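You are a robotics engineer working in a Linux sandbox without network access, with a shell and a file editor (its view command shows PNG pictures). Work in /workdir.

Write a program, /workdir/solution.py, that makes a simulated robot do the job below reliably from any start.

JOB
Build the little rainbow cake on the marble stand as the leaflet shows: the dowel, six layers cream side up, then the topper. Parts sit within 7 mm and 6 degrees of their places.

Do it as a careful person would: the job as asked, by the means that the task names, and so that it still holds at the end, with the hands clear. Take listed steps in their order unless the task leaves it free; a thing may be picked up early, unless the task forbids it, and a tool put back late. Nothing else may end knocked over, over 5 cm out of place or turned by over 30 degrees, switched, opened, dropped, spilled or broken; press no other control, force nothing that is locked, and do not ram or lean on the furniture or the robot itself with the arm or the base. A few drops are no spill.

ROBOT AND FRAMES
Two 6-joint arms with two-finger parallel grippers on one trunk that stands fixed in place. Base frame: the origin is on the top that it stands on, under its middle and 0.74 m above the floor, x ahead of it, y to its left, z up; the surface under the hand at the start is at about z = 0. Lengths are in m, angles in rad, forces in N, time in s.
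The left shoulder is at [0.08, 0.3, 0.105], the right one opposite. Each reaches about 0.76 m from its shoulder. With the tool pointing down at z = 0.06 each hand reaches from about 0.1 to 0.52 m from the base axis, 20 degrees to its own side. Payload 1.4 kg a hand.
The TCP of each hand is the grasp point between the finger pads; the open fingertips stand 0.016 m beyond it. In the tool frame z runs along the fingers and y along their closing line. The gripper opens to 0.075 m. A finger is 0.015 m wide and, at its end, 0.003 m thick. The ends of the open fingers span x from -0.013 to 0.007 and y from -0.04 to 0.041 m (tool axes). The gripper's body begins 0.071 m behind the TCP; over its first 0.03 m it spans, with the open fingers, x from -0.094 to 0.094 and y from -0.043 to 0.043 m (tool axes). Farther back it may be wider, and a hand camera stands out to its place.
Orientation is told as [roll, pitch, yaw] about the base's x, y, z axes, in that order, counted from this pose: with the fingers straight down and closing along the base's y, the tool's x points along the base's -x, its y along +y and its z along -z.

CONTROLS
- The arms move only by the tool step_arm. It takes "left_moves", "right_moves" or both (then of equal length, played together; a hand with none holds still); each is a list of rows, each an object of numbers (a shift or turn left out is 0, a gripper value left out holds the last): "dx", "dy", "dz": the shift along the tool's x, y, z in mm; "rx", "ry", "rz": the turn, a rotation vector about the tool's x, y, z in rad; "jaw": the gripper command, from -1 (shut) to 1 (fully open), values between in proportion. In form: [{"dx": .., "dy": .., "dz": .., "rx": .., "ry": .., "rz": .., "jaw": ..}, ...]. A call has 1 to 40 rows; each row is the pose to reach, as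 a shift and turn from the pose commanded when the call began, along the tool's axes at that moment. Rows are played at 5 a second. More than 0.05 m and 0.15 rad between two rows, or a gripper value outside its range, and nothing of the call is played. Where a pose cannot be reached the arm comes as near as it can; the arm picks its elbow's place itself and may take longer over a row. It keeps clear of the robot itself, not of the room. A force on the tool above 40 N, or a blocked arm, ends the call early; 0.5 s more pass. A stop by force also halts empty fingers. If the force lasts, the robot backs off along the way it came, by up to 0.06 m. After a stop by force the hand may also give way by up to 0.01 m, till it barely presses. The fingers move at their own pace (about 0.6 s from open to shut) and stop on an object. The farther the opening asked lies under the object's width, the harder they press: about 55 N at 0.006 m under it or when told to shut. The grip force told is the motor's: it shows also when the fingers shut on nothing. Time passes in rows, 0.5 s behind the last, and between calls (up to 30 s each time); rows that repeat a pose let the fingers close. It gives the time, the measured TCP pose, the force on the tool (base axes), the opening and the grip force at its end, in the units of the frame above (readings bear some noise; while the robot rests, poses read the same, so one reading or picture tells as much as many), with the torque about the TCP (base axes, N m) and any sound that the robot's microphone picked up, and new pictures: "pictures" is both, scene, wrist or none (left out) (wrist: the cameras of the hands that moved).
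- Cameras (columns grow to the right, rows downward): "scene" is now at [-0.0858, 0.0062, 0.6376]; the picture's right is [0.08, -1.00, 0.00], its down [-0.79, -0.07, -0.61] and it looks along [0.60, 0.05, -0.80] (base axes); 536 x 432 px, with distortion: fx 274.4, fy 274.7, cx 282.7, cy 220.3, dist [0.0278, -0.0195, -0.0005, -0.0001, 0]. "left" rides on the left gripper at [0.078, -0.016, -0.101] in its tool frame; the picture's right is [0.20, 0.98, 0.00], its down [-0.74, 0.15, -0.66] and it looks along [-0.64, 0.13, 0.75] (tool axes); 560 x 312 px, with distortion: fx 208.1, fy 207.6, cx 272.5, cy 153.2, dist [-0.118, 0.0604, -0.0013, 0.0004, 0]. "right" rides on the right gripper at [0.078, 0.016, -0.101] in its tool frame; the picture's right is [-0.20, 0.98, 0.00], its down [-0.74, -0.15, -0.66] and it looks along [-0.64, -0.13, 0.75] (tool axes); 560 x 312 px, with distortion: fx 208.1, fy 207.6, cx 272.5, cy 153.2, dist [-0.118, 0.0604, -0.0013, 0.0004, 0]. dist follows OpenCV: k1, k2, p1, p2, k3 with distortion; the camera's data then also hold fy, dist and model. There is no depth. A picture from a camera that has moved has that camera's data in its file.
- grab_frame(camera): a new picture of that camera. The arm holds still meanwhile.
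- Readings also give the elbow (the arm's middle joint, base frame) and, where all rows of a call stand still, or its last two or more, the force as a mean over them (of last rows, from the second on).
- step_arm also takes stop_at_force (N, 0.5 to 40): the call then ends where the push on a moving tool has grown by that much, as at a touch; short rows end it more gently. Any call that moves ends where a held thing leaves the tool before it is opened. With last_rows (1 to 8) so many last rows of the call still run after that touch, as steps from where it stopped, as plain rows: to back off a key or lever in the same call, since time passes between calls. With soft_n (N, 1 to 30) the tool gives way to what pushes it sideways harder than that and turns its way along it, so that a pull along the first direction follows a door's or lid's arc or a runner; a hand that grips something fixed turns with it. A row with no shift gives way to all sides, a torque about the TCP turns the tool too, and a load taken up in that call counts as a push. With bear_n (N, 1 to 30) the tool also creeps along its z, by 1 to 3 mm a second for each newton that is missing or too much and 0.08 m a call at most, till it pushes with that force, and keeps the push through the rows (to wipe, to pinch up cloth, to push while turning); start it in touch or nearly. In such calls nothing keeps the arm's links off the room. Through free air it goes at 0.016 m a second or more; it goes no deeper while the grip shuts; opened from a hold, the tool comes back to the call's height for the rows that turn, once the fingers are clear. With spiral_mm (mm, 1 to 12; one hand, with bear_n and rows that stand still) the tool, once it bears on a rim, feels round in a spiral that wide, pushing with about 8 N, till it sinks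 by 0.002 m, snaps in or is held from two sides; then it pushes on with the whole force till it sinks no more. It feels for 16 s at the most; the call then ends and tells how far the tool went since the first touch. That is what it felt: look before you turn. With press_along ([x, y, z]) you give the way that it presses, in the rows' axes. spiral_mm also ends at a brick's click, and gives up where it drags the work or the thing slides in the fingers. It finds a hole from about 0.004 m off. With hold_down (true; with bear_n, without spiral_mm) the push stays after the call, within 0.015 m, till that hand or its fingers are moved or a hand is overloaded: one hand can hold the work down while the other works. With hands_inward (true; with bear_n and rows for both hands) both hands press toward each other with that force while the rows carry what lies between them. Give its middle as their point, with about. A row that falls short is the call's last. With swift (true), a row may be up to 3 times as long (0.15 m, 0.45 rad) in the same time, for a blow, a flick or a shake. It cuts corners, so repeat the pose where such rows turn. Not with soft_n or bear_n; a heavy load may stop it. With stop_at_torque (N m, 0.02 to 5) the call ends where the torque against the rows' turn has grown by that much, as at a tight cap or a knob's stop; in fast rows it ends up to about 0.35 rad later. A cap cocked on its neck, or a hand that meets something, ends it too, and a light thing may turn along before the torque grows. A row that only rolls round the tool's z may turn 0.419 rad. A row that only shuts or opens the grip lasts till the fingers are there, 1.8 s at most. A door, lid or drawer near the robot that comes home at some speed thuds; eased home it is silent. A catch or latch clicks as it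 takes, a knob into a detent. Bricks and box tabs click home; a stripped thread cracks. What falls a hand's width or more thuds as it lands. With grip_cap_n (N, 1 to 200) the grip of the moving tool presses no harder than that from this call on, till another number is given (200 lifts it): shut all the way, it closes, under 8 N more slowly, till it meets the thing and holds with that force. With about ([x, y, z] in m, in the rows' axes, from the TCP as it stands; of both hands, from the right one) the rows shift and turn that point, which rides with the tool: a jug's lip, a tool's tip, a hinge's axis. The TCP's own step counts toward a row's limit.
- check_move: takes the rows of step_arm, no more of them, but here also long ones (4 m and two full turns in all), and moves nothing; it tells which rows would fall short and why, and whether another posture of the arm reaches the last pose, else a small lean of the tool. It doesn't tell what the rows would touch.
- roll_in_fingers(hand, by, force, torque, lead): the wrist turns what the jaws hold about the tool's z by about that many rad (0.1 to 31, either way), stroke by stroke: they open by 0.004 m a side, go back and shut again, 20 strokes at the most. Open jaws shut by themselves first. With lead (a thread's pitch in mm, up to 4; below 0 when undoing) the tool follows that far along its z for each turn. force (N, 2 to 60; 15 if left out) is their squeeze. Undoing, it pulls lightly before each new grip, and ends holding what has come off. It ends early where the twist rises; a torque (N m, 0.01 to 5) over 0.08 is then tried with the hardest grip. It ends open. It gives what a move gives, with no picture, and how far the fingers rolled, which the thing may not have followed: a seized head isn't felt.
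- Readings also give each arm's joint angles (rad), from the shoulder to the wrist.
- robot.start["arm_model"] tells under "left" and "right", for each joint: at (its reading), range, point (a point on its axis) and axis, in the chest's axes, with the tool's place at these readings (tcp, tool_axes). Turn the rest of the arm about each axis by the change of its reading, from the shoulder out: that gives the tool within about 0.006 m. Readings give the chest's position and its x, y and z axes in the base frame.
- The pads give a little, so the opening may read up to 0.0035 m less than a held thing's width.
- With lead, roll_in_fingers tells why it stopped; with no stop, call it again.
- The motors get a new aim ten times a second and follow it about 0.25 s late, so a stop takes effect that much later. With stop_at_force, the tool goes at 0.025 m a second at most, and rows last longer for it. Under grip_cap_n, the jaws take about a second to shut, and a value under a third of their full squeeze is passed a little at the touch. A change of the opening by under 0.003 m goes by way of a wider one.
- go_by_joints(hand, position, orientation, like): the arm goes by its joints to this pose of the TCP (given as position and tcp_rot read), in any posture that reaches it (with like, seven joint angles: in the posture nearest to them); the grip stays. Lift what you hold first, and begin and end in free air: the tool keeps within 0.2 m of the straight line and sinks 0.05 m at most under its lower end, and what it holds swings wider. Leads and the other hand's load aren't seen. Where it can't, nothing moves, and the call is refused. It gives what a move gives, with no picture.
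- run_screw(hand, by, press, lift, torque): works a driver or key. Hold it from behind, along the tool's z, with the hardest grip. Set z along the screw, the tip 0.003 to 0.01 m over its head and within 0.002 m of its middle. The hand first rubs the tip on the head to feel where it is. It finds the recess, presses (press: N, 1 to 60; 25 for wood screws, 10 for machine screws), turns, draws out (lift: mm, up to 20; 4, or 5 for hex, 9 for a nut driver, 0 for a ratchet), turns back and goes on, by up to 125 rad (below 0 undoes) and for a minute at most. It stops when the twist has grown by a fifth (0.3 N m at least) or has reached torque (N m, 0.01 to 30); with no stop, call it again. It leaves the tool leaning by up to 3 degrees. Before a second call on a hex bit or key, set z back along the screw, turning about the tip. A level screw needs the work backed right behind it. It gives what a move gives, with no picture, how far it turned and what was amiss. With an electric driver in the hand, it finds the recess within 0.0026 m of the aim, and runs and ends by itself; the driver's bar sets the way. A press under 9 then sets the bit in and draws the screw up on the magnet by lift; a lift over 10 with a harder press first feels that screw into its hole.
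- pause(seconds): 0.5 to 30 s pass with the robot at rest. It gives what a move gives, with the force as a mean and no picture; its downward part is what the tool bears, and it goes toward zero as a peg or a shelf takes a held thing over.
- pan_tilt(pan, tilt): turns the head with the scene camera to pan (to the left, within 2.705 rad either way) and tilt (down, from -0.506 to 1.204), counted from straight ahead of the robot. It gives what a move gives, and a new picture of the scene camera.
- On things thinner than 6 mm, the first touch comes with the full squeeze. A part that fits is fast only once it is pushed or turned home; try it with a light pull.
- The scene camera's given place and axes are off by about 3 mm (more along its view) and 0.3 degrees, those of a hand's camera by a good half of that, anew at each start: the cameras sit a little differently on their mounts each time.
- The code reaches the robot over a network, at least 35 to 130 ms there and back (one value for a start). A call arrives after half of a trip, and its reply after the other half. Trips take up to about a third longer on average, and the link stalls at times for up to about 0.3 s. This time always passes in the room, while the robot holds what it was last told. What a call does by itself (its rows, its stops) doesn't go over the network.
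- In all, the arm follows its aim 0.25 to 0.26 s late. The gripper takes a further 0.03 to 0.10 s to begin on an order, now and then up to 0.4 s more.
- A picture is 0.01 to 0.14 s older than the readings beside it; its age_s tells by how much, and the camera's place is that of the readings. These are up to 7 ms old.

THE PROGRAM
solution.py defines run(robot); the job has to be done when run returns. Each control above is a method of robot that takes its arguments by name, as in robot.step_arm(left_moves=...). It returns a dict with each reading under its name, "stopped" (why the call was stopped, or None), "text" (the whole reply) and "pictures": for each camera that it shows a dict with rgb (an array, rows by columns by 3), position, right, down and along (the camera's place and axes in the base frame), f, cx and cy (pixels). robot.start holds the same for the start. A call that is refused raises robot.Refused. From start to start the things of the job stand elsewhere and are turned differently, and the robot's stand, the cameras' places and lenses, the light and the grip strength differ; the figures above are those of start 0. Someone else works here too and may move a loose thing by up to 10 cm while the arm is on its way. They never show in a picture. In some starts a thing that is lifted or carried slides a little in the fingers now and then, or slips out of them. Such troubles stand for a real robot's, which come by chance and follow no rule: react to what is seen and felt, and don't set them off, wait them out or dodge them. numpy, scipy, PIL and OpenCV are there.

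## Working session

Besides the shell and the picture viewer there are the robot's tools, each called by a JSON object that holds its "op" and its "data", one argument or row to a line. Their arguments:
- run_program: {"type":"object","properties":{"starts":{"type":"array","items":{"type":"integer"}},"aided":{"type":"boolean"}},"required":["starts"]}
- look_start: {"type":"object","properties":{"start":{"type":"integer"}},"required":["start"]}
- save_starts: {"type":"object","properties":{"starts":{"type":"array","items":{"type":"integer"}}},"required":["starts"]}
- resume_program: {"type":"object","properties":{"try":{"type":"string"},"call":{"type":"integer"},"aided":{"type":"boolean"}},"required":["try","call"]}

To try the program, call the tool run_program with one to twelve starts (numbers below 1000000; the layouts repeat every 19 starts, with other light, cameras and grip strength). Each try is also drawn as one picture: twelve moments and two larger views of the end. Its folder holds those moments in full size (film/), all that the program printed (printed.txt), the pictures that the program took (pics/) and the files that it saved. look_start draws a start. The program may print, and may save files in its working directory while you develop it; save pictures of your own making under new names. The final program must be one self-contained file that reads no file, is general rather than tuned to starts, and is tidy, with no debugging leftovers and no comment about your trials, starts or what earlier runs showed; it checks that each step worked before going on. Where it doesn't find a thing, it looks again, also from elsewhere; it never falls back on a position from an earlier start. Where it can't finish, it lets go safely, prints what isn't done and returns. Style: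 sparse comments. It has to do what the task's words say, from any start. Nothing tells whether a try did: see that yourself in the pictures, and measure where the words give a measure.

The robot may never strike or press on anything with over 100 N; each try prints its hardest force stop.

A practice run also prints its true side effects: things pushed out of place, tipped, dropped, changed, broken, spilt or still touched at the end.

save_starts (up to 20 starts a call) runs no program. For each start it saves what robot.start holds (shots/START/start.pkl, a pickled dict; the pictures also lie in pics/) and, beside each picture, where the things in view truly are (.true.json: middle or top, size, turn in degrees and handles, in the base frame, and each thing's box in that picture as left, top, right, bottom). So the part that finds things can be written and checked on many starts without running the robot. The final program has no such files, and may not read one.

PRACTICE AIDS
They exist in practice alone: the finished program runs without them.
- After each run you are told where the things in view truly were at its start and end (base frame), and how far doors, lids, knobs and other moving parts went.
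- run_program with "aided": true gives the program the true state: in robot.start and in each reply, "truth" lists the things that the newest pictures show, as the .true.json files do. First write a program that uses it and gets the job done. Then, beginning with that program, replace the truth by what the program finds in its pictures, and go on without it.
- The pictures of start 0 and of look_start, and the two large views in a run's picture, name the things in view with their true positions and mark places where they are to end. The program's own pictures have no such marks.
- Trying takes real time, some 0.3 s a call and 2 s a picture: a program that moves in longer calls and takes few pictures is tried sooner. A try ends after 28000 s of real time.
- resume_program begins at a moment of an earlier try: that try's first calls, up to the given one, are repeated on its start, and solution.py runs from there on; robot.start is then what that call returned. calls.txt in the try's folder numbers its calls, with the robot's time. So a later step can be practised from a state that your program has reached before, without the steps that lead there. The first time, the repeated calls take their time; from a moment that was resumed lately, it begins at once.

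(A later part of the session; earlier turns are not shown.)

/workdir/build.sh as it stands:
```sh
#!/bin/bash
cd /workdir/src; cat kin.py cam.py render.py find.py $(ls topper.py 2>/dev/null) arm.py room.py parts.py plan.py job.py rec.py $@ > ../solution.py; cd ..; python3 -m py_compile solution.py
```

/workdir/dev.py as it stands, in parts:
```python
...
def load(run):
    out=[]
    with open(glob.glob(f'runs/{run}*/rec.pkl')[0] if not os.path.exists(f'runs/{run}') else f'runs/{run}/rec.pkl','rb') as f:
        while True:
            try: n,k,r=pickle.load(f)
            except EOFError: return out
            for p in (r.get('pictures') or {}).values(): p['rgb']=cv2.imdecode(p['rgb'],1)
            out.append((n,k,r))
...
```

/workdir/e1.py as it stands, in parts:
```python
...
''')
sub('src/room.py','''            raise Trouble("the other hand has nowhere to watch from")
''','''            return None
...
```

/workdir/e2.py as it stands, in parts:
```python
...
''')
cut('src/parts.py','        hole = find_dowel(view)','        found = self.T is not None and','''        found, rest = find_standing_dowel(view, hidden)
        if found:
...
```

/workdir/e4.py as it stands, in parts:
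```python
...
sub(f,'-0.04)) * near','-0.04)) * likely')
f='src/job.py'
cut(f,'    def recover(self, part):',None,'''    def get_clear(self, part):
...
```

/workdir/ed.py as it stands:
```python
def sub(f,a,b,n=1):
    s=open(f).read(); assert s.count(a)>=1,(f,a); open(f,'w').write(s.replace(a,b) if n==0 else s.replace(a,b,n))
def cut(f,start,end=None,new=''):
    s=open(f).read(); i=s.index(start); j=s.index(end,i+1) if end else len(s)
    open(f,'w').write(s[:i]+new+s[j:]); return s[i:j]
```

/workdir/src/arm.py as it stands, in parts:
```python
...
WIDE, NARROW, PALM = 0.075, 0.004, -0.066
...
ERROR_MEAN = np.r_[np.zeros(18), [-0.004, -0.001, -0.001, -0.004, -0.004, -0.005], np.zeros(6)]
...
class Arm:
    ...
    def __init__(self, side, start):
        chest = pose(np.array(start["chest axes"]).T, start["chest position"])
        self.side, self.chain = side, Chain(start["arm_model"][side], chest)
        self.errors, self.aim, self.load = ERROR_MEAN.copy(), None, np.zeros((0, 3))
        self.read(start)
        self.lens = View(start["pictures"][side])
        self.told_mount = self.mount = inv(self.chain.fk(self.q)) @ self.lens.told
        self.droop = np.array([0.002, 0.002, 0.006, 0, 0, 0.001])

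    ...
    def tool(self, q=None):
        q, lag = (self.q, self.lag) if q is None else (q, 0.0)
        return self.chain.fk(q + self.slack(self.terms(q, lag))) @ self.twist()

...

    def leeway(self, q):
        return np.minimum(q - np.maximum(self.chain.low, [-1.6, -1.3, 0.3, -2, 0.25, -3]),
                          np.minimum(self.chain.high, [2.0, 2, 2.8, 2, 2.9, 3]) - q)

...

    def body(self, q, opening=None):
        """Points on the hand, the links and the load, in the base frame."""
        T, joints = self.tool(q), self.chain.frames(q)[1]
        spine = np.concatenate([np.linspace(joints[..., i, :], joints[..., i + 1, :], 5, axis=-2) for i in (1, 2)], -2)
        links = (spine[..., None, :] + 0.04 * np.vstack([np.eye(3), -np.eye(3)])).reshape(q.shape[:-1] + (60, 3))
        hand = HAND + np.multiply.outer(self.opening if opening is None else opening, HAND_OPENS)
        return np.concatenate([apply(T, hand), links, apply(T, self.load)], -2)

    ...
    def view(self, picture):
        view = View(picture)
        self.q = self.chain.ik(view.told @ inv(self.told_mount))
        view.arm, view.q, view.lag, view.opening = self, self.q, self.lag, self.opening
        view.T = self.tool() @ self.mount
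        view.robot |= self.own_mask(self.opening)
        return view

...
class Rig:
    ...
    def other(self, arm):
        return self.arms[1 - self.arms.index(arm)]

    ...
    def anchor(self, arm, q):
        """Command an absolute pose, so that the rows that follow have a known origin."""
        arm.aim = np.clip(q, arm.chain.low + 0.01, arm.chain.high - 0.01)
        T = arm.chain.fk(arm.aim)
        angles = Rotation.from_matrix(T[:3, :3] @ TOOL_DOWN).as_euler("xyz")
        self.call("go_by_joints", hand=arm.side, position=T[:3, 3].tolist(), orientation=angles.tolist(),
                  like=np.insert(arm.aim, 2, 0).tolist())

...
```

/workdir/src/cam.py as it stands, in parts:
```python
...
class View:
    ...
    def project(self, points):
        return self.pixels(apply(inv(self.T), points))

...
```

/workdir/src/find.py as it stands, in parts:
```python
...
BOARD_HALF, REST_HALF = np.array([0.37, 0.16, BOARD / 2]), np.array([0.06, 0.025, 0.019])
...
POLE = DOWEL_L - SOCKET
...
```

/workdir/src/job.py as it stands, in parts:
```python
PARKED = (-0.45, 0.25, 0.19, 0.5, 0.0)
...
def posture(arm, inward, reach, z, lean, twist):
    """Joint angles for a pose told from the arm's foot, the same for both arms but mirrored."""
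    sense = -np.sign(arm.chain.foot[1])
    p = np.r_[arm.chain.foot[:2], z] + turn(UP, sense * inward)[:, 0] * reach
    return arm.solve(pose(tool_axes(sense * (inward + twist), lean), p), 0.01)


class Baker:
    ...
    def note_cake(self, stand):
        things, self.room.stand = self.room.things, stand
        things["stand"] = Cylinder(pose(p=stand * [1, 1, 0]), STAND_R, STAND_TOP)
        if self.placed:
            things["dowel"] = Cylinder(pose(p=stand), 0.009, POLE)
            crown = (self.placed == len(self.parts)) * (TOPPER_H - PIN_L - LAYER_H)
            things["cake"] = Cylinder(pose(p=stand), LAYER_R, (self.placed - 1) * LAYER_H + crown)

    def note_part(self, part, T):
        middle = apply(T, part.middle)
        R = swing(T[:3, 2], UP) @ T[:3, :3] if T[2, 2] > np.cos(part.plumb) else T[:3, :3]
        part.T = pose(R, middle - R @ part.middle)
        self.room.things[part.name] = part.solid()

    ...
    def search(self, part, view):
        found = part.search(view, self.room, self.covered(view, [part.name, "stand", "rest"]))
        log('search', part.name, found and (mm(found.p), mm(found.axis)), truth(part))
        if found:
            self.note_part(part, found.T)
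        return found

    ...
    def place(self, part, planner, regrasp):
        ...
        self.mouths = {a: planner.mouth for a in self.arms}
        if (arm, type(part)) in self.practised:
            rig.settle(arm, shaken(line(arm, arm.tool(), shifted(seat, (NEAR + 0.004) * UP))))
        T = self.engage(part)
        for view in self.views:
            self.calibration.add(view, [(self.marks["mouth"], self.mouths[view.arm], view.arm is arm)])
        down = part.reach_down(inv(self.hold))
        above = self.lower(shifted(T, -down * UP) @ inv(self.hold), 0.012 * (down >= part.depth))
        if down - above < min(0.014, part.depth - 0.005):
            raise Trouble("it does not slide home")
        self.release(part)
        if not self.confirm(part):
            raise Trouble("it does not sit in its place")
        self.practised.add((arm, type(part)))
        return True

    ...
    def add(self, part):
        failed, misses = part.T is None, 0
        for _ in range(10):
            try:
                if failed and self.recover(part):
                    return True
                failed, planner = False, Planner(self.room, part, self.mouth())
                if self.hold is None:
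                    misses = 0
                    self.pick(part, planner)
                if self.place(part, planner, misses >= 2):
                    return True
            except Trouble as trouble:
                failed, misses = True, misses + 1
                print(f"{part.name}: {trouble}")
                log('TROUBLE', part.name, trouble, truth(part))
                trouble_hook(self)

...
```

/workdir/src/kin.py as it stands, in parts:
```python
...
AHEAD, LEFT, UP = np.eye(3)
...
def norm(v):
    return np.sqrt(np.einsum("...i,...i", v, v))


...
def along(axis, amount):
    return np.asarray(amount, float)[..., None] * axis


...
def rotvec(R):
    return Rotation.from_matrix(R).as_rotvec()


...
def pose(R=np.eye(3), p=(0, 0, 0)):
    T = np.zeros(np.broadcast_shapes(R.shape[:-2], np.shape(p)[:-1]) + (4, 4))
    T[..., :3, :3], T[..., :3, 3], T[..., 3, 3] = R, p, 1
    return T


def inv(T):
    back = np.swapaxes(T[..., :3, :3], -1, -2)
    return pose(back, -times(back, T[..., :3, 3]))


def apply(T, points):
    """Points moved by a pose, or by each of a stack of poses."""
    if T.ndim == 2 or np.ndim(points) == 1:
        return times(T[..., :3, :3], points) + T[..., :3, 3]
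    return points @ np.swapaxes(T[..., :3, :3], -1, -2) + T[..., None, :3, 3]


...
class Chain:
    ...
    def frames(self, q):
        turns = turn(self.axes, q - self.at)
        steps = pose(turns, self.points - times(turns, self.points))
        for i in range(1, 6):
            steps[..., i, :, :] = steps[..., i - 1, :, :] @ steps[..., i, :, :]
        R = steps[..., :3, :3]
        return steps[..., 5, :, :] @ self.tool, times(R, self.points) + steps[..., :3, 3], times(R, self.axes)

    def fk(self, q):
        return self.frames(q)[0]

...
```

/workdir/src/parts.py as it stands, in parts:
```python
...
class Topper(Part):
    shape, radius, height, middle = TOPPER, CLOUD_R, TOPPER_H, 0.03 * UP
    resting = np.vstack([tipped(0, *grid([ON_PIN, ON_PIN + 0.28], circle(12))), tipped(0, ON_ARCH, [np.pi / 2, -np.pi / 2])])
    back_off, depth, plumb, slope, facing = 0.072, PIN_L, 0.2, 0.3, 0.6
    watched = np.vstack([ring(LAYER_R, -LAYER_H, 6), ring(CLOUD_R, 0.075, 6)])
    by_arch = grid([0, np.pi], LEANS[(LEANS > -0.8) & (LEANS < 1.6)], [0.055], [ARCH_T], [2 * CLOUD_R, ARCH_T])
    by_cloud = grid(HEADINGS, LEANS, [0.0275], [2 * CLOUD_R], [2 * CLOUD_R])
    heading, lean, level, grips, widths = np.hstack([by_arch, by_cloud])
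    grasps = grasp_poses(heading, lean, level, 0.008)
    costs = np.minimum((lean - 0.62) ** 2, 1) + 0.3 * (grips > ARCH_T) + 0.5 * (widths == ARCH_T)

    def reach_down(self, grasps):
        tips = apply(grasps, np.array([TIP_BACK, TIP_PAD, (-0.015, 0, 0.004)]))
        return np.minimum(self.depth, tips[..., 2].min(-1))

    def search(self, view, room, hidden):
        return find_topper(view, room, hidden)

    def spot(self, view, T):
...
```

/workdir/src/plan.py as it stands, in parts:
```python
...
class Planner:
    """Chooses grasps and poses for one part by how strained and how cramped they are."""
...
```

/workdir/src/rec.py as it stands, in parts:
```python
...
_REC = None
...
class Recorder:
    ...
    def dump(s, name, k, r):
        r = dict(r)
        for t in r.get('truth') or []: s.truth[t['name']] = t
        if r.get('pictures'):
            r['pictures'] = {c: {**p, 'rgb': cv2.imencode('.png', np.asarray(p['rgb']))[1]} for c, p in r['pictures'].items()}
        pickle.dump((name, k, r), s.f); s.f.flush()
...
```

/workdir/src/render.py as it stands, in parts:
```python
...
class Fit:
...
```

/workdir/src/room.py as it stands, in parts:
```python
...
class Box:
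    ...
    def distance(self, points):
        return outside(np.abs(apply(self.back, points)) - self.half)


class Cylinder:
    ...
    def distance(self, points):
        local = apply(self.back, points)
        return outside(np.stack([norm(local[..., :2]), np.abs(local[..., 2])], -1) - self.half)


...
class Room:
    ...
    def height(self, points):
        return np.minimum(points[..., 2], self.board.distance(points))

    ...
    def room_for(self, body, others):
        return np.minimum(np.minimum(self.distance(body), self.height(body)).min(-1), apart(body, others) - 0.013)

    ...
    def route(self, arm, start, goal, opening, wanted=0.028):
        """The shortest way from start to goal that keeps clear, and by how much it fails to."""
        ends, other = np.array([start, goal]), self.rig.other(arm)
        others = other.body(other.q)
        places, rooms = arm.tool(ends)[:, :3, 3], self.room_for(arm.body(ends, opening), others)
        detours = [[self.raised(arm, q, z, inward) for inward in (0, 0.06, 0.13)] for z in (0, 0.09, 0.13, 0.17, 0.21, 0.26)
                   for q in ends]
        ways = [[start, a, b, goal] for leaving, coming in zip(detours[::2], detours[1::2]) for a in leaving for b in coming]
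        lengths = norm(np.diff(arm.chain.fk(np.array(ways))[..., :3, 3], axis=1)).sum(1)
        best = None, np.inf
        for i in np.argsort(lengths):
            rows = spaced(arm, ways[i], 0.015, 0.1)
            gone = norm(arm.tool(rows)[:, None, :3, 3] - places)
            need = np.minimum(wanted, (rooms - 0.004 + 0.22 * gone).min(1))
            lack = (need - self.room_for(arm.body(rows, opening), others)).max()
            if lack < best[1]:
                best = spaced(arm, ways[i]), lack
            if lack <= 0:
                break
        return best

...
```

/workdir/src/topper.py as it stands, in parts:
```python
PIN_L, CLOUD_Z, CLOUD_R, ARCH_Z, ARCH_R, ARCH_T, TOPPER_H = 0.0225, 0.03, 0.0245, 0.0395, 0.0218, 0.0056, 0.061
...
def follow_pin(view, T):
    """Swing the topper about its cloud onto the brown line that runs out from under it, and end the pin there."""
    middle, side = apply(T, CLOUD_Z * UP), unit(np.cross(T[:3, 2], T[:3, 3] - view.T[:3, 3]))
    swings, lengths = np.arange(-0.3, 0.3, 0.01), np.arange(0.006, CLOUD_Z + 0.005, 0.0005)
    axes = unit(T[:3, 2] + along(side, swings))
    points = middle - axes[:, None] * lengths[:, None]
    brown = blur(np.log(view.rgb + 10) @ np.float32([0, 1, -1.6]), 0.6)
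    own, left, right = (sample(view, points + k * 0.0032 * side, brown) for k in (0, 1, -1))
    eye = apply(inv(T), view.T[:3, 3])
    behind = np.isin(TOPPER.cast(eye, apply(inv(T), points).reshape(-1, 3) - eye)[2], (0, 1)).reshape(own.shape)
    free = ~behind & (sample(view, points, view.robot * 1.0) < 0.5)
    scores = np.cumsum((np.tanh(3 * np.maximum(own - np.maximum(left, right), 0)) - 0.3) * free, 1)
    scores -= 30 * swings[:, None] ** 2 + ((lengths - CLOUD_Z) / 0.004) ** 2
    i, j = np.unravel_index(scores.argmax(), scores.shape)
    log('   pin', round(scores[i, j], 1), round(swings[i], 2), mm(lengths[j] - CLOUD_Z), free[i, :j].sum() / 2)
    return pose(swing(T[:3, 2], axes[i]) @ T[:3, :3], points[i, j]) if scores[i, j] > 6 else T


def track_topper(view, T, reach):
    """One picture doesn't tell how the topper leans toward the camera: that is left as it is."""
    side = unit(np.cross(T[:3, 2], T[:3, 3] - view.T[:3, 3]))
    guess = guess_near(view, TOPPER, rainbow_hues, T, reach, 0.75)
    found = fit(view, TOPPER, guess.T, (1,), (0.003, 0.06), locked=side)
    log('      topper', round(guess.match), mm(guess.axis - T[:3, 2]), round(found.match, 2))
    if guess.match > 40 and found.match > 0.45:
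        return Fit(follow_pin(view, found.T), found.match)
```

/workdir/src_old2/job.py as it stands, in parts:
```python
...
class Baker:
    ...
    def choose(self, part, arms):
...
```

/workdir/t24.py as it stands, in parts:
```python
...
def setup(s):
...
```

View /workdir/v/a.png

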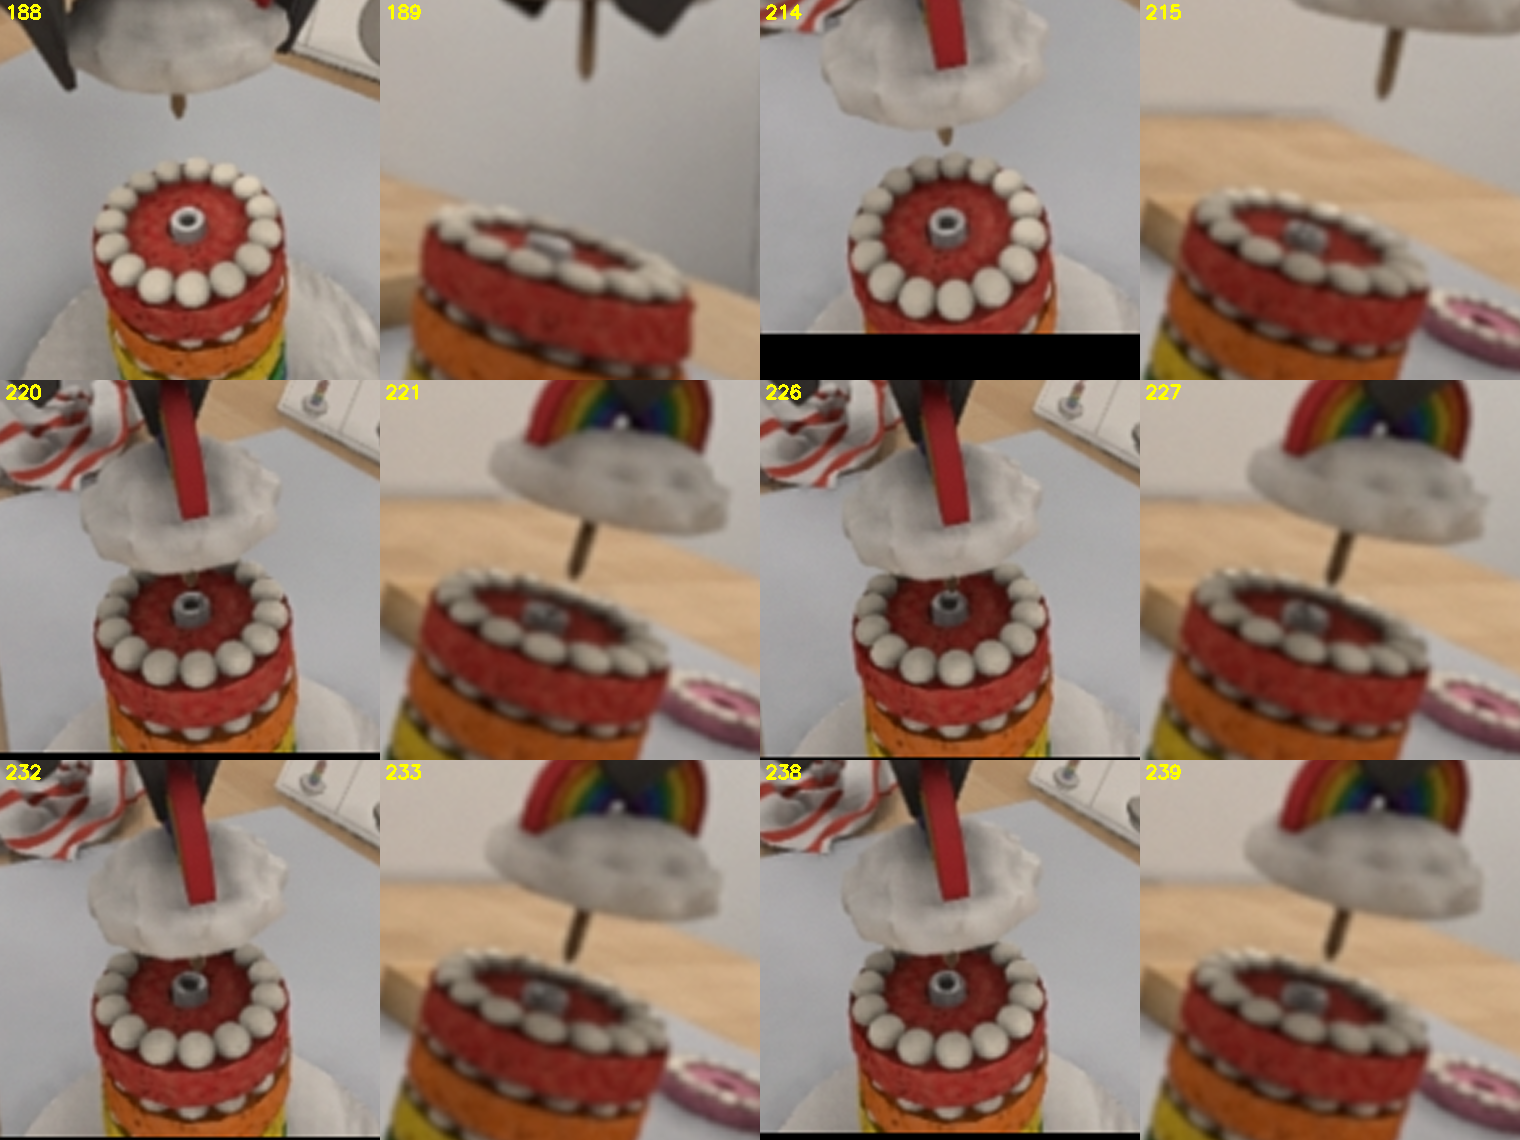

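```bash
cd /workdir && cat > e6.py <<'E'
from ed import *
f='src/arm.py'
cut(f,'    def leeway(self, q):','    def body(self','''    def own_room(self, q):
        """How far the camera keeps from the arm's own foot and upper link."""
        T, joints, _ = self.chain.frames(q)
        spine = np.linspace(joints[..., 1, :], joints[..., 2, :], 6)
        spine[-1] = self.chain.foot
        return norm(spine - apply(T, self.mount[:3, 3])).min(0) - 0.078

    def leeway(self, q):
        joints = np.minimum(q - np.maximum(self.chain.low, [-1.6, -1.3, 0.3, -2, 0.25, -3]),
                            np.minimum(self.chain.high, [2.0, 2, 2.8, 2, 2.9, 3]) - q)
        return np.concatenate([joints, self.own_room(q)[..., None] / 0.15], -1)

    def strain(self, q):
        """How awkward a posture is; whim turns the wrist's favourite one."""
        tight = np.maximum(1 - self.leeway(q) / [0.3, 0.3, 0.6, 0.3, 0.3, 0.3, 0.3], 0)
        strain = (tight ** 2).sum(-1) + 0.6 * (q[..., 4] - np.pi / 2 - self.whim) ** 2 + 0.2 * (q[..., 5] - 2 * self.whim) ** 2
        return np.where(np.isnan(strain), np.inf, strain)

''')
sub(f,"self.errors, self.aim, self.load = ERROR_MEAN.copy(), None, np.zeros((0, 3))","self.errors, self.aim, self.load, self.whim = ERROR_MEAN.copy(), None, np.zeros((0, 3)), 0.0")
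sub('src/room.py',"lack = (need - self.room_for(arm.body(rows, opening), others)).max()","lack = max((need - self.room_for(arm.body(rows, opening), others)).max(), -3 * arm.own_room(rows).min())")
f='src/job.py'
sub(f,"min(0.014, part.depth - 0.005)","min(0.014, down - 0.005)")
sub(f,'''        for _ in range(10):
            try:
''','''        for whim in (0, 0, 0.25, -0.25, 0, 0.45, -0.45, 0.1, -0.1, 0.3, -0.3, 0):
            self.arms[0].whim = self.arms[1].whim = whim * failed
            try:
''')
f='src/topper.py'
sub(f,"points[i, j]) if scores[i, j] > 6 else T","points[i, j]) if scores[i, j] > 4 else None")
cut(f,"    if guess.match > 40 and found.match > 0.45:",None,'''    if found.match < (0.45 if guess.match > 40 else 0.82):
        return None
    pinned, spine = follow_pin(view, found.T), along(UP, [CLOUD_Z, TOPPER_H])
    unmoved = norm(view.project(apply(found.T, spine)) - view.project(apply(T, spine))).max() < 4
    return Fit(pinned if pinned is not None else T if unmoved else found.T, found.match)
''')
f='src/parts.py'
sub(f,'''    costs = np.minimum((lean - 0.62) ** 2, 1) + 0.3 * (grips > ARCH_T) + 0.5 * (widths == ARCH_T)
''','''    # With too little lean the cloud hides the pin from the hand's camera.
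    spare = lean - np.where(grips > ARCH_T, 0.75, 0.92)
    costs = np.minimum(np.where(spare < 0, 10, 1) * spare ** 2, 3) + 0.3 * (grips > ARCH_T) + 0.5 * (widths == ARCH_T)
''')
E
python3 e6.py && ./build.sh && python3 t24.py | cut -c1-100 && cat > t47.py <<'E'
from t24 import *
for s in range(int(sys.argv[1]),19,2):
    b,T,mouth=setup(s); out=[]
    for p in b.parts[1:7]:
        t=T.get(p.name+' sponge layer')
        if t: b.note_part(p,pose(p=np.array(t['centre'])-.008*UP))
    for p in b.parts[1:7]:
        if p.T is None: out.append('?'); continue
        b.placed=p.number; b.note_cake(mouth-POLE*UP); t=time.time()
        o=Planner(b.room,p,mouth).choose(); out.append(f"{o.arm and o.arm.side[0]}{o.cost:.1f}/{o.arm and p.lean[o.index]:.2f}{'' if np.allclose(o.T,p.T,atol=.01) else ' LAY'}"); b.room.things.pop(p.name)
    print(s,out,round(time.time()-t,1),flush=True)
E
python3 t47.py 0 > o0.txt & python3 t47.py 1 > o1.txt; wait; cat o0.txt o1.txt
```

```text
0 44 to 0 1.4 ('left', 49.0, 69, [499.8, 34.0, 0.5], array([0.69, 0.  , 0.72])) 0.6 0.0
0 44 to 60 3.8 ('right', 49.0, 75, [510.4, 15.7, 0.5], array([0.35, 0.6 , 0.72])) 0.6 0.2
0 44 to 120 3.2 ('left', 5.6, 15, [380.0, 199.2, 8.3], array([0.  , 0.69, 0.72])) 0.6 1.2
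0 44 to -180 1.7 ('left', 5.6, 39, [542.2, 34.0, 0.5], array([-0.69, -0.  ,  0.72])) 0.6 0.1
0 44 to -120 3.4 ('right', 5.6, 15, [380.0, -400.8, 0.3], array([0.  , 0.69, 0.72])) 0.6 1.3
0 44 to -60 1.9 ('left', 49.0, 69, [510.4, 52.3, 0.5], array([ 0.35, -0.6 ,  0.72])) 0.6 0.1
1 0 to 0 0.3 ('right', 49.0, 51, [478.2, 18.7, 8.0], array([0., 0., 1.])) 0.6 0.1
2 0 to 0 0.5 ('right', 49.0, 51, [390.4, -149.4, 8.0], array([0., 0., 1.])) 0.6 0.1
4 44 to -100 3.6 ('right', 5.6, 15, [229.6, -162.0, 8.3], array([ 0.35, -0.6 ,  0.72])) 0.6 1.3
6 44 to 20 0.8 ('right', 49.0, 63, [506.4, -92.1, 0.3], array([0.65, 0.24, 0.72])) 0.6 0.0
9 44 to 40 1.4 ('right', 49.0, 63, [529.5, -112.7, 0.5], array([0.53, 0.45, 0.72])) 0.6 0.0
10 44 to -60 4.4 ('right', 49.0, 27, [498.7, -106.3, 3.6], array([ 0.35, -0.6 ,  0.72])) 0.6 0.4
11 125 to 0 6.0 ('right', 49.0, 135, [380.0, -355.1, 45.1], array([ 0.  , -0.83, -0.56])) 0.6 6.6
11 125 to 60 6.3 ('right', 49.0, 141, [380.0, -355.1, 45.1], array([ 0.  , -0.83, -0.56])) 0.7 6.4
11 125 to 120 4.4 ('right', 49.0, -105, [367.0, -402.5, 17.6], array([0.43, 0.75, 0.5 ])) 0.6 0.4
11 125 to -180 4.1 ('right', 49.0, -99, [367.0, -402.5, 17.6], array([0.43, 0.75, 0.5 ])) 0.6 0.8
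11 125 to -120 4.4 ('right', 49.0, -105, [367.0, -402.5, 17.6], array([0.43, 0.75, 0.5 ])) 0.7 0.6
11 125 to -60 4.6 ('right', 49.0, 105, [354.0, -380.0, 17.6], array([0.87, 0.  , 0.5 ])) 0.6 0.4
12 44 to 120 4.2 ('right', 49.0, -39, [182.0, 10.4, 8.5], array([ 0.6 , -0.35,  0.72])) 0.7 1.0
14 123 to 0 6.3 ('right', 49.0, 141, [327.6, -201.5, 45.1], array([ 0.41,  0.72, -0.56])) 0.6 7.2
15 44 to -80 1.8 ('right', 49.0, 51, [451.2, -287.7, 8.3], array([ 0.12, -0.68,  0.72])) 0.6 0.1
16 44 to -20 1.0 ('right', 49.0, 57, [543.0, -159.6, 0.5], array([ 0.65, -0.24,  0.72])) 0.5 0.0
17 28 to -180 2.0 ('right', 49.0, 33, [503.9, -128.4, 0.1], array([-0.37, -0.  ,  0.93])) 0.6 0.1
0 ['l1.1/0.47', 'l0.6/0.58', 'l0.0/0.68', 'r0.2/0.47', 'l0.7/0.37', 'l0.0/0.58'] 0.4
2 ['l1.2/0.47', 'r0.1/0.47', 'r0.4/0.58', 'r0.3/0.58', 'r0.1/0.58', 'l0.1/0.47'] 0.4
4 ['l0.6/0.58', 'r0.2/0.47', 'l0.3/0.47', 'l0.9/0.68', 'l0.7/0.47', 'l0.0/0.68'] 0.4
6 ['l0.6/0.58', 'r0.1/0.58', 'l0.2/0.47', 'r0.3/0.47', 'l0.0/0.68', 'l0.7/0.37'] 0.5
8 ['l0.6/0.58', 'r0.2/0.58', 'l0.0/0.58', 'r0.3/0.68', 'r0.7/0.68', 'l0.2/0.58'] 0.4
10 ['l1.4/0.47', 'r0.4/0.37', 'l0.0/0.68', 'l0.0/0.58', 'l0.3/0.47', 'l0.0/0.68'] 0.4
12 ['r1.0/0.58', 'r0.4/0.47', 'l0.0/0.58', 'l0.3/0.58', 'l0.3/0.47', 'r0.8/0.68'] 0.4
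14 ['l0.6/0.58', 'r0.1/0.58', 'l0.0/0.68', 'l0.9/0.68', 'r0.0/0.68', 'l0.6/0.47'] 0.4
16 ['r1.3/0.58', 'r0.3/0.47', 'l0.0/0.68', 'l0.7/0.68', 'r0.1/0.58', 'l0.0/0.68'] 0.4
18 ['l0.8/0.47', 'l0.3/0.68', 'l0.0/0.58', 'r0.2/0.47', 'l0.1/0.58', 'l0.0/0.68'] 0.4
1 ['l0.7/0.47', 'l0.2/0.58', 'l0.9/0.37', 'r0.1/0.58', 'l0.0/0.58', 'l0.6/0.37'] 0.5
3 ['l0.6/0.58', 'r0.0/0.58', 'l0.0/0.68', 'r0.2/0.58', 'l0.5/0.47', 'l1.0/0.37'] 0.4
5 ['l1.2/0.47', 'l0.2/0.47', 'l0.0/0.58', 'l0.4/0.58', 'r0.1/0.47', 'l0.1/0.58'] 0.4
7 ['l1.4/0.47', 'l0.1/0.58', 'l0.0/0.68', 'r0.4/0.47', 'l0.5/0.37', 'l0.1/0.58'] 0.5
9 ['l1.2/0.47', 'l0.9/0.68', 'l0.2/0.47', 'r0.2/0.47', 'l0.5/0.47', 'r0.1/0.58'] 0.4
11 ['l1.4/0.47', 'r0.1/0.58', 'l0.1/0.47', 'l0.0/0.58', 'l0.0/0.58', 'r0.5/0.58'] 1.0
13 ['r1.5/0.58', 'r0.3/0.37', 'l0.0/0.58', 'l0.8/0.58', 'l0.3/0.68', 'l0.3/0.47'] 0.4
15 ['l1.1/0.58', 'l0.5/0.58', 'l0.0/0.58', 'r0.1/0.58', 'l0.3/0.58', 'l0.1/0.58'] 0.4
17 ['l0.6/0.58', 'r0.6/0.47', 'l0.0/0.68', 'l0.5/0.68', 'l0.6/0.47', 'l0.1/0.58'] 0.4
```

```bash
cd /workdir && cat > src/exp_self.py <<'E'

def _build(self):
    for arm in self.arms: self.rig.anchor(arm, posture(arm, *PARKED))
    self.room.board = Box(pose(p=[0.3, 0, 0.004]), BOARD_HALF)
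    rng = np.random.default_rng(0); out = []
    for arm in self.arms:
        s = -np.sign(arm.chain.foot[1]); other = self.rig.other(arm)
        q = rng.uniform([-0.6, -1.0, 1.0, -0.5, 0.3, -2], [1.7, 0.8, 2.8, 1.5, 2.8, 2], (60000, 6))
        q = q[arm.leeway(q).min(-1) > 0.02]
        body = arm.body(q, WIDE); h = self.room.height(body).min(-1); d = self.room.distance(body).min(-1)
        z = arm.tool(q)[:, 2, 3]
        ok = (h > 0) & (d > 0.012) & (z < 0.26)
        pick = np.r_[np.flatnonzero(ok & (arm.own_room(q) < 0.03))[:110], np.flatnonzero(ok & (d < 0.035))[:60], np.flatnonzero(ok & (q[:, 2] > 2.4))[:50]]
        for i in pick:
            step = inv(arm.chain.fk(arm.aim)) @ arm.chain.fk(np.linspace(arm.aim, q[i], 7)[1:])
            rows = [dict(zip(("dx", "dy", "dz", "rx", "ry", "rz"), r)) for r in np.c_[step[:, :3, 3] * 1000, rotvec(step[:, :3, :3])].tolist()]
            r = _REC.robot.check_move(**{arm.side + '_moves': rows})
            out.append((arm.side, q[i], arm.own_room(q[i]), d[i], r['text']))
    pickle.dump(out, open('self.pkl', 'wb'))
Baker.build = _build
E
./build.sh exp_self.py
```

```text
(no output)
```

{"op": "run_program", "data": {
  "starts": [38],
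  "aided": true
}}

```text
start 38: the program ran to its end; ended at 59 s after 442 calls; force stops 0; side effects: none; picture: runs/022_start38/film.png
truly, at the start (base frame, m): marble cake stand middle [0.294, 0.041, 0.025], turned -100.0 degrees; cake dowel middle [0.446, -0.109, 0.074], turned -91.0 degrees; purple sponge layer middle [0.266, 0.219, 0.017], turned 156.0 degrees; blue sponge layer middle [0.135, -0.118, 0.008], turned -152.0 degrees; green sponge layer middle [0.439, 0.355, 0.017], turned 75.0 degrees; yellow sponge layer middle [0.304, -0.122, 0.016], turned -165.0 degrees; orange sponge layer middle [0.251, 0.313, 0.017], turned 102.0 degrees; red sponge layer middle [0.401, 0.182, 0.016], turned -159.0 degrees; rainbow topper middle [0.521, 0.034, 0.023], turned 151.0 degrees; pink sponge layer middle [0.344, -0.207, 0.016], turned -91.0 degrees; dowel rest middle [0.445, -0.139, 0.023], turned -91.0 degrees; brown sponge layer middle [0.249, -0.206, 0.016], turned -91.0 degrees; rainbow cake leaflet middle [0.616, 0.31, 0.133], turned -90.0 degrees; grey backdrop board middle [0.338, 0.063, 0.004], turned -91.0 degrees; tea towel middle [0.285, 0.547, 0.021], its own corners [[0.403, 0.566, 0.001], [0.276, 0.62, 0.001], [0.217, 0.479, 0.001], [0.244, 0.436, 0.001]], 22% lying open
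truly, at the end (base frame, m): marble cake stand middle [0.294, 0.041, 0.025], turned -100.0 degrees; cake dowel middle [0.446, -0.109, 0.074], turned -91.0 degrees; purple sponge layer middle [0.266, 0.219, 0.017], turned 156.0 degrees; blue sponge layer middle [0.135, -0.118, 0.008], turned -152.0 degrees; green sponge layer middle [0.439, 0.355, 0.017], turned 75.0 degrees; yellow sponge layer middle [0.304, -0.122, 0.016], turned -165.0 degrees; orange sponge layer middle [0.251, 0.313, 0.017], turned 102.0 degrees; red sponge layer middle [0.401, 0.182, 0.016], turned -159.0 degrees; rainbow topper middle [0.521, 0.034, 0.023], turned 151.0 degrees; tea towel middle [0.285, 0.547, 0.021], its own corners [[0.403, 0.566, 0.001], [0.276, 0.62, 0.001], [0.217, 0.479, 0.001], [0.244, 0.436, 0.001]], 22% lying open; brown sponge layer middle [0.249, -0.206, 0.016], turned -91.0 degrees; pink sponge layer middle [0.344, -0.207, 0.016], turned -91.0 degrees; rainbow cake leaflet middle [0.616, 0.31, 0.133], turned -90.0 degrees; dowel rest middle [0.445, -0.139, 0.023], turned -91.0 degrees; grey backdrop board middle [0.338, 0.063, 0.004], turned -91.0 degrees
```

```bash
cd /workdir && ./build.sh; python3 - <<'E'
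import pickle,numpy as np,re
np.set_printoptions(precision=2,suppress=True)
o=pickle.load(open('runs/022_start38/self.pkl','rb'))
print(len(o),o[0][4][:300])
bad=[x for x in o if re.search(r'row 6|to 6|-6',x[4])]
print(len(bad))
for x in bad[:40]: print(x[0],x[1],round(x[2]*1000),round(x[3]*1000),x[4][:150].replace('\n',' '))
E
```

```text
440 every row is in reach
56
left [1.36 0.16 2.43 0.97 2.74 0.57] 3 41 left hand would fall short: row 6 (row 6: the arm would meet the robot's body; short by 0.008 m and 0.087 rad; no clear posture reaches the last pose 
left [ 1.01 -0.89  2.67  1.24  2.58  1.51] 12 142 left hand would fall short: row 6 (row 6: the arm would meet the robot's body; short by 0.004 m and 0.052 rad; no clear posture reaches the last pose 
left [ 0.91 -0.08  2.45  0.95  0.34 -1.03] 21 18 left hand would fall short: row 6 (row 6: the arm would meet the robot's body; short by 0.006 m and 0.035 rad; no clear posture reaches the last pose 
left [ 1.13 -0.73  2.52  1.12  0.72 -1.53] 29 40 left hand would fall short: row 6 (row 6: the arm would meet the robot's body; short by 0.067 m and 5.463 rad; another posture of the arm reaches the 
left [ 1.36 -0.41  2.68  1.    0.58 -1.47] 15 48 left hand would fall short: row 6 (row 6: the arm would meet the robot's body; short by 0.079 m and 5.637 rad; no clear posture reaches the last pose 
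left [-0.55 -0.3   2.71  1.25  2.74 -0.64] 20 195 left hand would fall short: row 6 (row 6: the arm would meet the robot's body; short by 0.015 m and 0.157 rad; no clear posture reaches the last pose 
left [-0.31 -0.37  2.7   1.16  0.66  0.25] 7 158 left hand would fall short: row 6 (row 6: the arm would meet the robot's body; short by 0.033 m and 0.175 rad; no clear posture reaches the last pose 
left [0.04 0.15 2.73 1.16 0.52 0.46] 25 101 left hand would fall short: row 6 (row 6: the arm would meet the robot's body; short by 0.03 m and 0.209 rad; no clear posture reaches the last pose f
left [ 0.92 -0.71  2.37  1.47  1.83  0.82] 19 158 left hand would fall short: row 6 (row 6: the arm would meet the robot's body; short by 0.018 m and 0.052 rad; no clear posture reaches the last pose 
left [ 1.45 -0.86  2.53  1.22  1.21 -1.27] 17 86 left hand would fall short: row 6 (row 6: the arm would meet the robot's body; short by 0.053 m and 5.428 rad; no clear posture reaches the last pose 
left [ 1.45 -0.76  2.66  1.05  1.54  0.79] 26 76 left hand would fall short: row 6 (row 6: the arm would meet the robot's body; short by 0.061 m and 0.209 rad; no clear posture reaches the last pose 
left [ 0.93 -0.55  2.77  0.85  0.74  0.53] 26 48 left hand would fall short: row 6 (row 6: the arm would meet the robot's body; short by 0.066 m and 0.244 rad; no clear posture reaches the last pose 
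left [ 0.15 -0.97  2.74  0.93  1.49 -0.97] 11 209 left hand would fall short: row 6 (row 6: the arm would meet the robot's body; short by 0.023 m and 0.157 rad; no clear posture reaches the last pose 
left [ 0.03 -0.57  2.58  1.26  2.31  1.46] 21 194 left hand would fall short: row 6 (row 6: the arm would meet the robot's body; short by 0.011 m and 0.07 rad; no clear posture reaches the last pose f
left [ 1.5  -0.14  2.55  0.9   1.03  1.07] 102 15 left hand would fall short: row 6 (row 6: the arm would meet the robot's body; short by 0.027 m and 0.07 rad; no clear posture reaches the last pose f
left [ 1.63 -0.87  2.41  0.45  0.62 -0.54] 77 25 left hand would fall short: row 6 (row 6: joint 4 at its end (1 is at the shoulder); short by 0.079 m and 4.102 rad; another posture of the arm reache
left [ 1.34 -0.25  2.15  0.86  1.35 -1.4 ] 168 25 left hand would fall short: row 6 (row 6: joint 6 at its end (1 is at the shoulder); short by 0.045 m and 2.775 rad; another posture of the arm reache
left [ 1.46  0.57  1.25  0.18  0.97 -0.56] 319 19 left hand would fall short: row 6 (row 6: the arm would meet the other arm; short by 0.077 m and 0.192 rad; no clear posture reaches the last pose fro
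left [1.43 0.7  1.14 0.15 1.   0.91] 276 32 left hand would fall short: row 6 (row 6: the arm would meet the other arm; short by 0.074 m and 0.157 rad; no clear posture reaches the last pose fro
left [ 1.57 -0.35  1.82  1.33  1.78 -1.33] 165 14 left hand would fall short: row 6 (row 6: joint 4 at its end (1 is at the shoulder); short by 0.051 m and 3.84 rad; another posture of the arm reaches
left [ 1.48  0.55  1.26 -0.05  1.44  0.24] 326 13 left hand would fall short: row 6 (row 6: the arm would meet the other arm; short by 0.045 m and 0.07 rad; no clear posture reaches the last pose from
left [ 1.25 -0.12  1.97  0.4   0.54 -1.68] 318 12 left hand would fall short: row 6 (row 6: joint 4 at its end (1 is at the shoulder); short by 0.083 m and 3.491 rad; another posture of the arm reache
left [ 0.91 -0.08  2.45  0.95  0.34 -1.03] 21 18 left hand would fall short: row 6 (row 6: the arm would meet the robot's body; short by 0.006 m and 0.035 rad; no clear posture reaches the last pose 
left [ 1.42  0.56  1.52  0.38  1.42 -0.61] 272 31 left hand would fall short: row 6 (row 6: the arm would meet the robot's body; short by 0.013 m and 0.035 rad; no clear posture reaches the last pose 
left [ 1.4   0.21  2.29 -0.34  1.22 -1.89] 329 22 left hand would fall short: row 6 (row 6: joint 4 at its end (1 is at the shoulder); short by 0.084 m and 3.037 rad; another posture of the arm reache
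left [1.42 0.57 1.26 0.58 0.77 1.01] 221 31 left hand would fall short: row 6 (row 6: the arm would meet the other arm; short by 0.023 m and 0.052 rad; no clear posture reaches the last pose fro
left [ 1.22  0.14  1.53  1.33  0.98 -1.61] 215 33 left hand would fall short: row 6 (row 6: joint 4 at its end (1 is at the shoulder); short by 0.062 m and 3.281 rad; another posture of the arm reache
left [ 1.41  0.65  1.16  0.49  0.3  -0.41] 252 34 left hand would fall short: row 6 (row 6: the arm would meet the other arm; short by 0.055 m and 0.175 rad; no clear posture reaches the last pose fro
left [ 1.29  0.2   1.82  0.87  0.8  -1.6 ] 255 13 left hand would fall short: row 6 (row 6: joint 4 at its end (1 is at the shoulder); short by 0.065 m and 2.985 rad; another posture of the arm reache
left [ 1.41 -0.15  2.64  1.03  2.59 -1.49] 110 83 left hand would fall short: row 6 (row 6: joint 6 at its end (1 is at the shoulder); short by 0.012 m and 1.431 rad; another posture of the arm reache
left [ 1.5  -0.14  2.55  0.9   1.03  1.07] 102 15 left hand would fall short: row 6 (row 6: the arm would meet the robot's body; short by 0.027 m and 0.07 rad; no clear posture reaches the last pose f
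left [ 1.63 -0.87  2.41  0.45  0.62 -0.54] 77 25 left hand would fall short: row 6 (row 6: joint 4 at its end (1 is at the shoulder); short by 0.079 m and 4.102 rad; another posture of the arm reache
left [ 1.14 -0.22  2.77  0.36  2.39 -1.94] 141 96 left hand would fall short: row 6 (row 6: joint 6 at its end (1 is at the shoulder); short by 0.015 m and 1.588 rad; another posture of the arm reache
left [ 0.98 -0.34  2.64  1.16  2.44 -1.57] 115 146 left hand would fall short: row 6 (row 6: joint 6 at its end (1 is at the shoulder); short by 0.007 m and 1.414 rad; another posture of the arm reache
left [-0.33 -0.6   2.64  1.06  1.42  1.88] 122 192 left hand would fall short: row 6 (row 6: the arm would meet the robot's body; short by 0.015 m and 0.14 rad; no clear posture reaches the last pose f
left [ 0.62 -0.75  2.73  0.9   1.19  1.85] 126 83 left hand would fall short: row 6 (row 6: the arm would meet the robot's body; short by 0.004 m and 0.017 rad; no clear posture reaches the last pose 
right [ 0.3  -0.33  2.57  1.21  1.22  0.52] 24 132 right hand would fall short: row 6 (row 6: the arm would meet the robot's body; short by 0.046 m and 0.157 rad; no clear posture reaches the last pose
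right [ 1.47 -0.97  2.49  1.07  0.8  -1.21] 9 65 right hand would fall short: row 6 (row 6: the arm would meet the robot's body; short by 0.073 m and 5.515 rad; another posture of the arm reaches the
right [ 1.46 -0.04  2.33  1.2   1.79 -0.51] 10 42 right hand would fall short: row 6 (row 6: the arm would meet the robot's body; short by 0.009 m and 0.105 rad; no clear posture reaches the last pose
right [-0.57 -0.29  2.45  1.48  1.94  1.14] 22 196 right hand would fall short: row 6 (row 6: the arm would meet the robot's body; short by 0.039 m and 0.244 rad; no clear posture reaches the last pose
```

```bash
cd /workdir && python3 - <<'E'
import pickle,numpy as np,re
np.set_printoptions(precision=2,suppress=True)
o=pickle.load(open('runs/022_start38/self.pkl','rb'))
bad=lambda x:bool(re.search(r"row 6: the arm would meet the robot's body",x[4]))
for lim in (3.4,3.5,3.6): 
    s=[x for x in o if x[1][2]+x[1][3]<lim]; print(lim,len(s),[(x[1],round(x[2]*1000),round(x[3]*1000)) for x in s if bad(x)])
E
grep -h "choose" runs/02[01]*/log.txt | sed 's/.* q \[//; s/\]//' | awk '{printf "%.2f ", $3+$4}' | tr ' ' '\n' | sort -rn | head -5
```

```text
3.4 255 [(array([1.36, 0.16, 2.43, 0.97, 2.74, 0.57]), 3, 41), (array([ 1.42,  0.56,  1.52,  0.38,  1.42, -0.61]), 272, 31)]
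3.5 304 [(array([1.36, 0.16, 2.43, 0.97, 2.74, 0.57]), 3, 41), (array([ 0.91, -0.08,  2.45,  0.95,  0.34, -1.03]), 21, 18), (array([ 1.5 , -0.14,  2.55,  0.9 ,  1.03,  1.07]), 102, 15), (array([ 0.91, -0.08,  2.45,  0.95,  0.34, -1.03]), 21, 18), (array([ 1.42,  0.56,  1.52,  0.38,  1.42, -0.61]), 272, 31), (array([ 1.5 , -0.14,  2.55,  0.9 ,  1.03,  1.07]), 102, 15)]
3.6 337 [(array([1.36, 0.16, 2.43, 0.97, 2.74, 0.57]), 3, 41), (array([ 0.91, -0.08,  2.45,  0.95,  0.34, -1.03]), 21, 18), (array([ 1.5 , -0.14,  2.55,  0.9 ,  1.03,  1.07]), 102, 15), (array([ 0.91, -0.08,  2.45,  0.95,  0.34, -1.03]), 21, 18), (array([ 1.42,  0.56,  1.52,  0.38,  1.42, -0.61]), 272, 31), (array([ 1.5 , -0.14,  2.55,  0.9 ,  1.03,  1.07]), 102, 15), (array([ 1.47, -0.97,  2.49,  1.07,  0.8 , -1.21]), 9, 65), (array([ 1.46, -0.04,  2.33,  1.2 ,  1.79, -0.51]), 10, 42), (array([ 1.68, -0.71,  2.49,  1.11,  1.33, -1.06]), 21, 62)]
3.63
3.59
3.37
3.36
3.36
```

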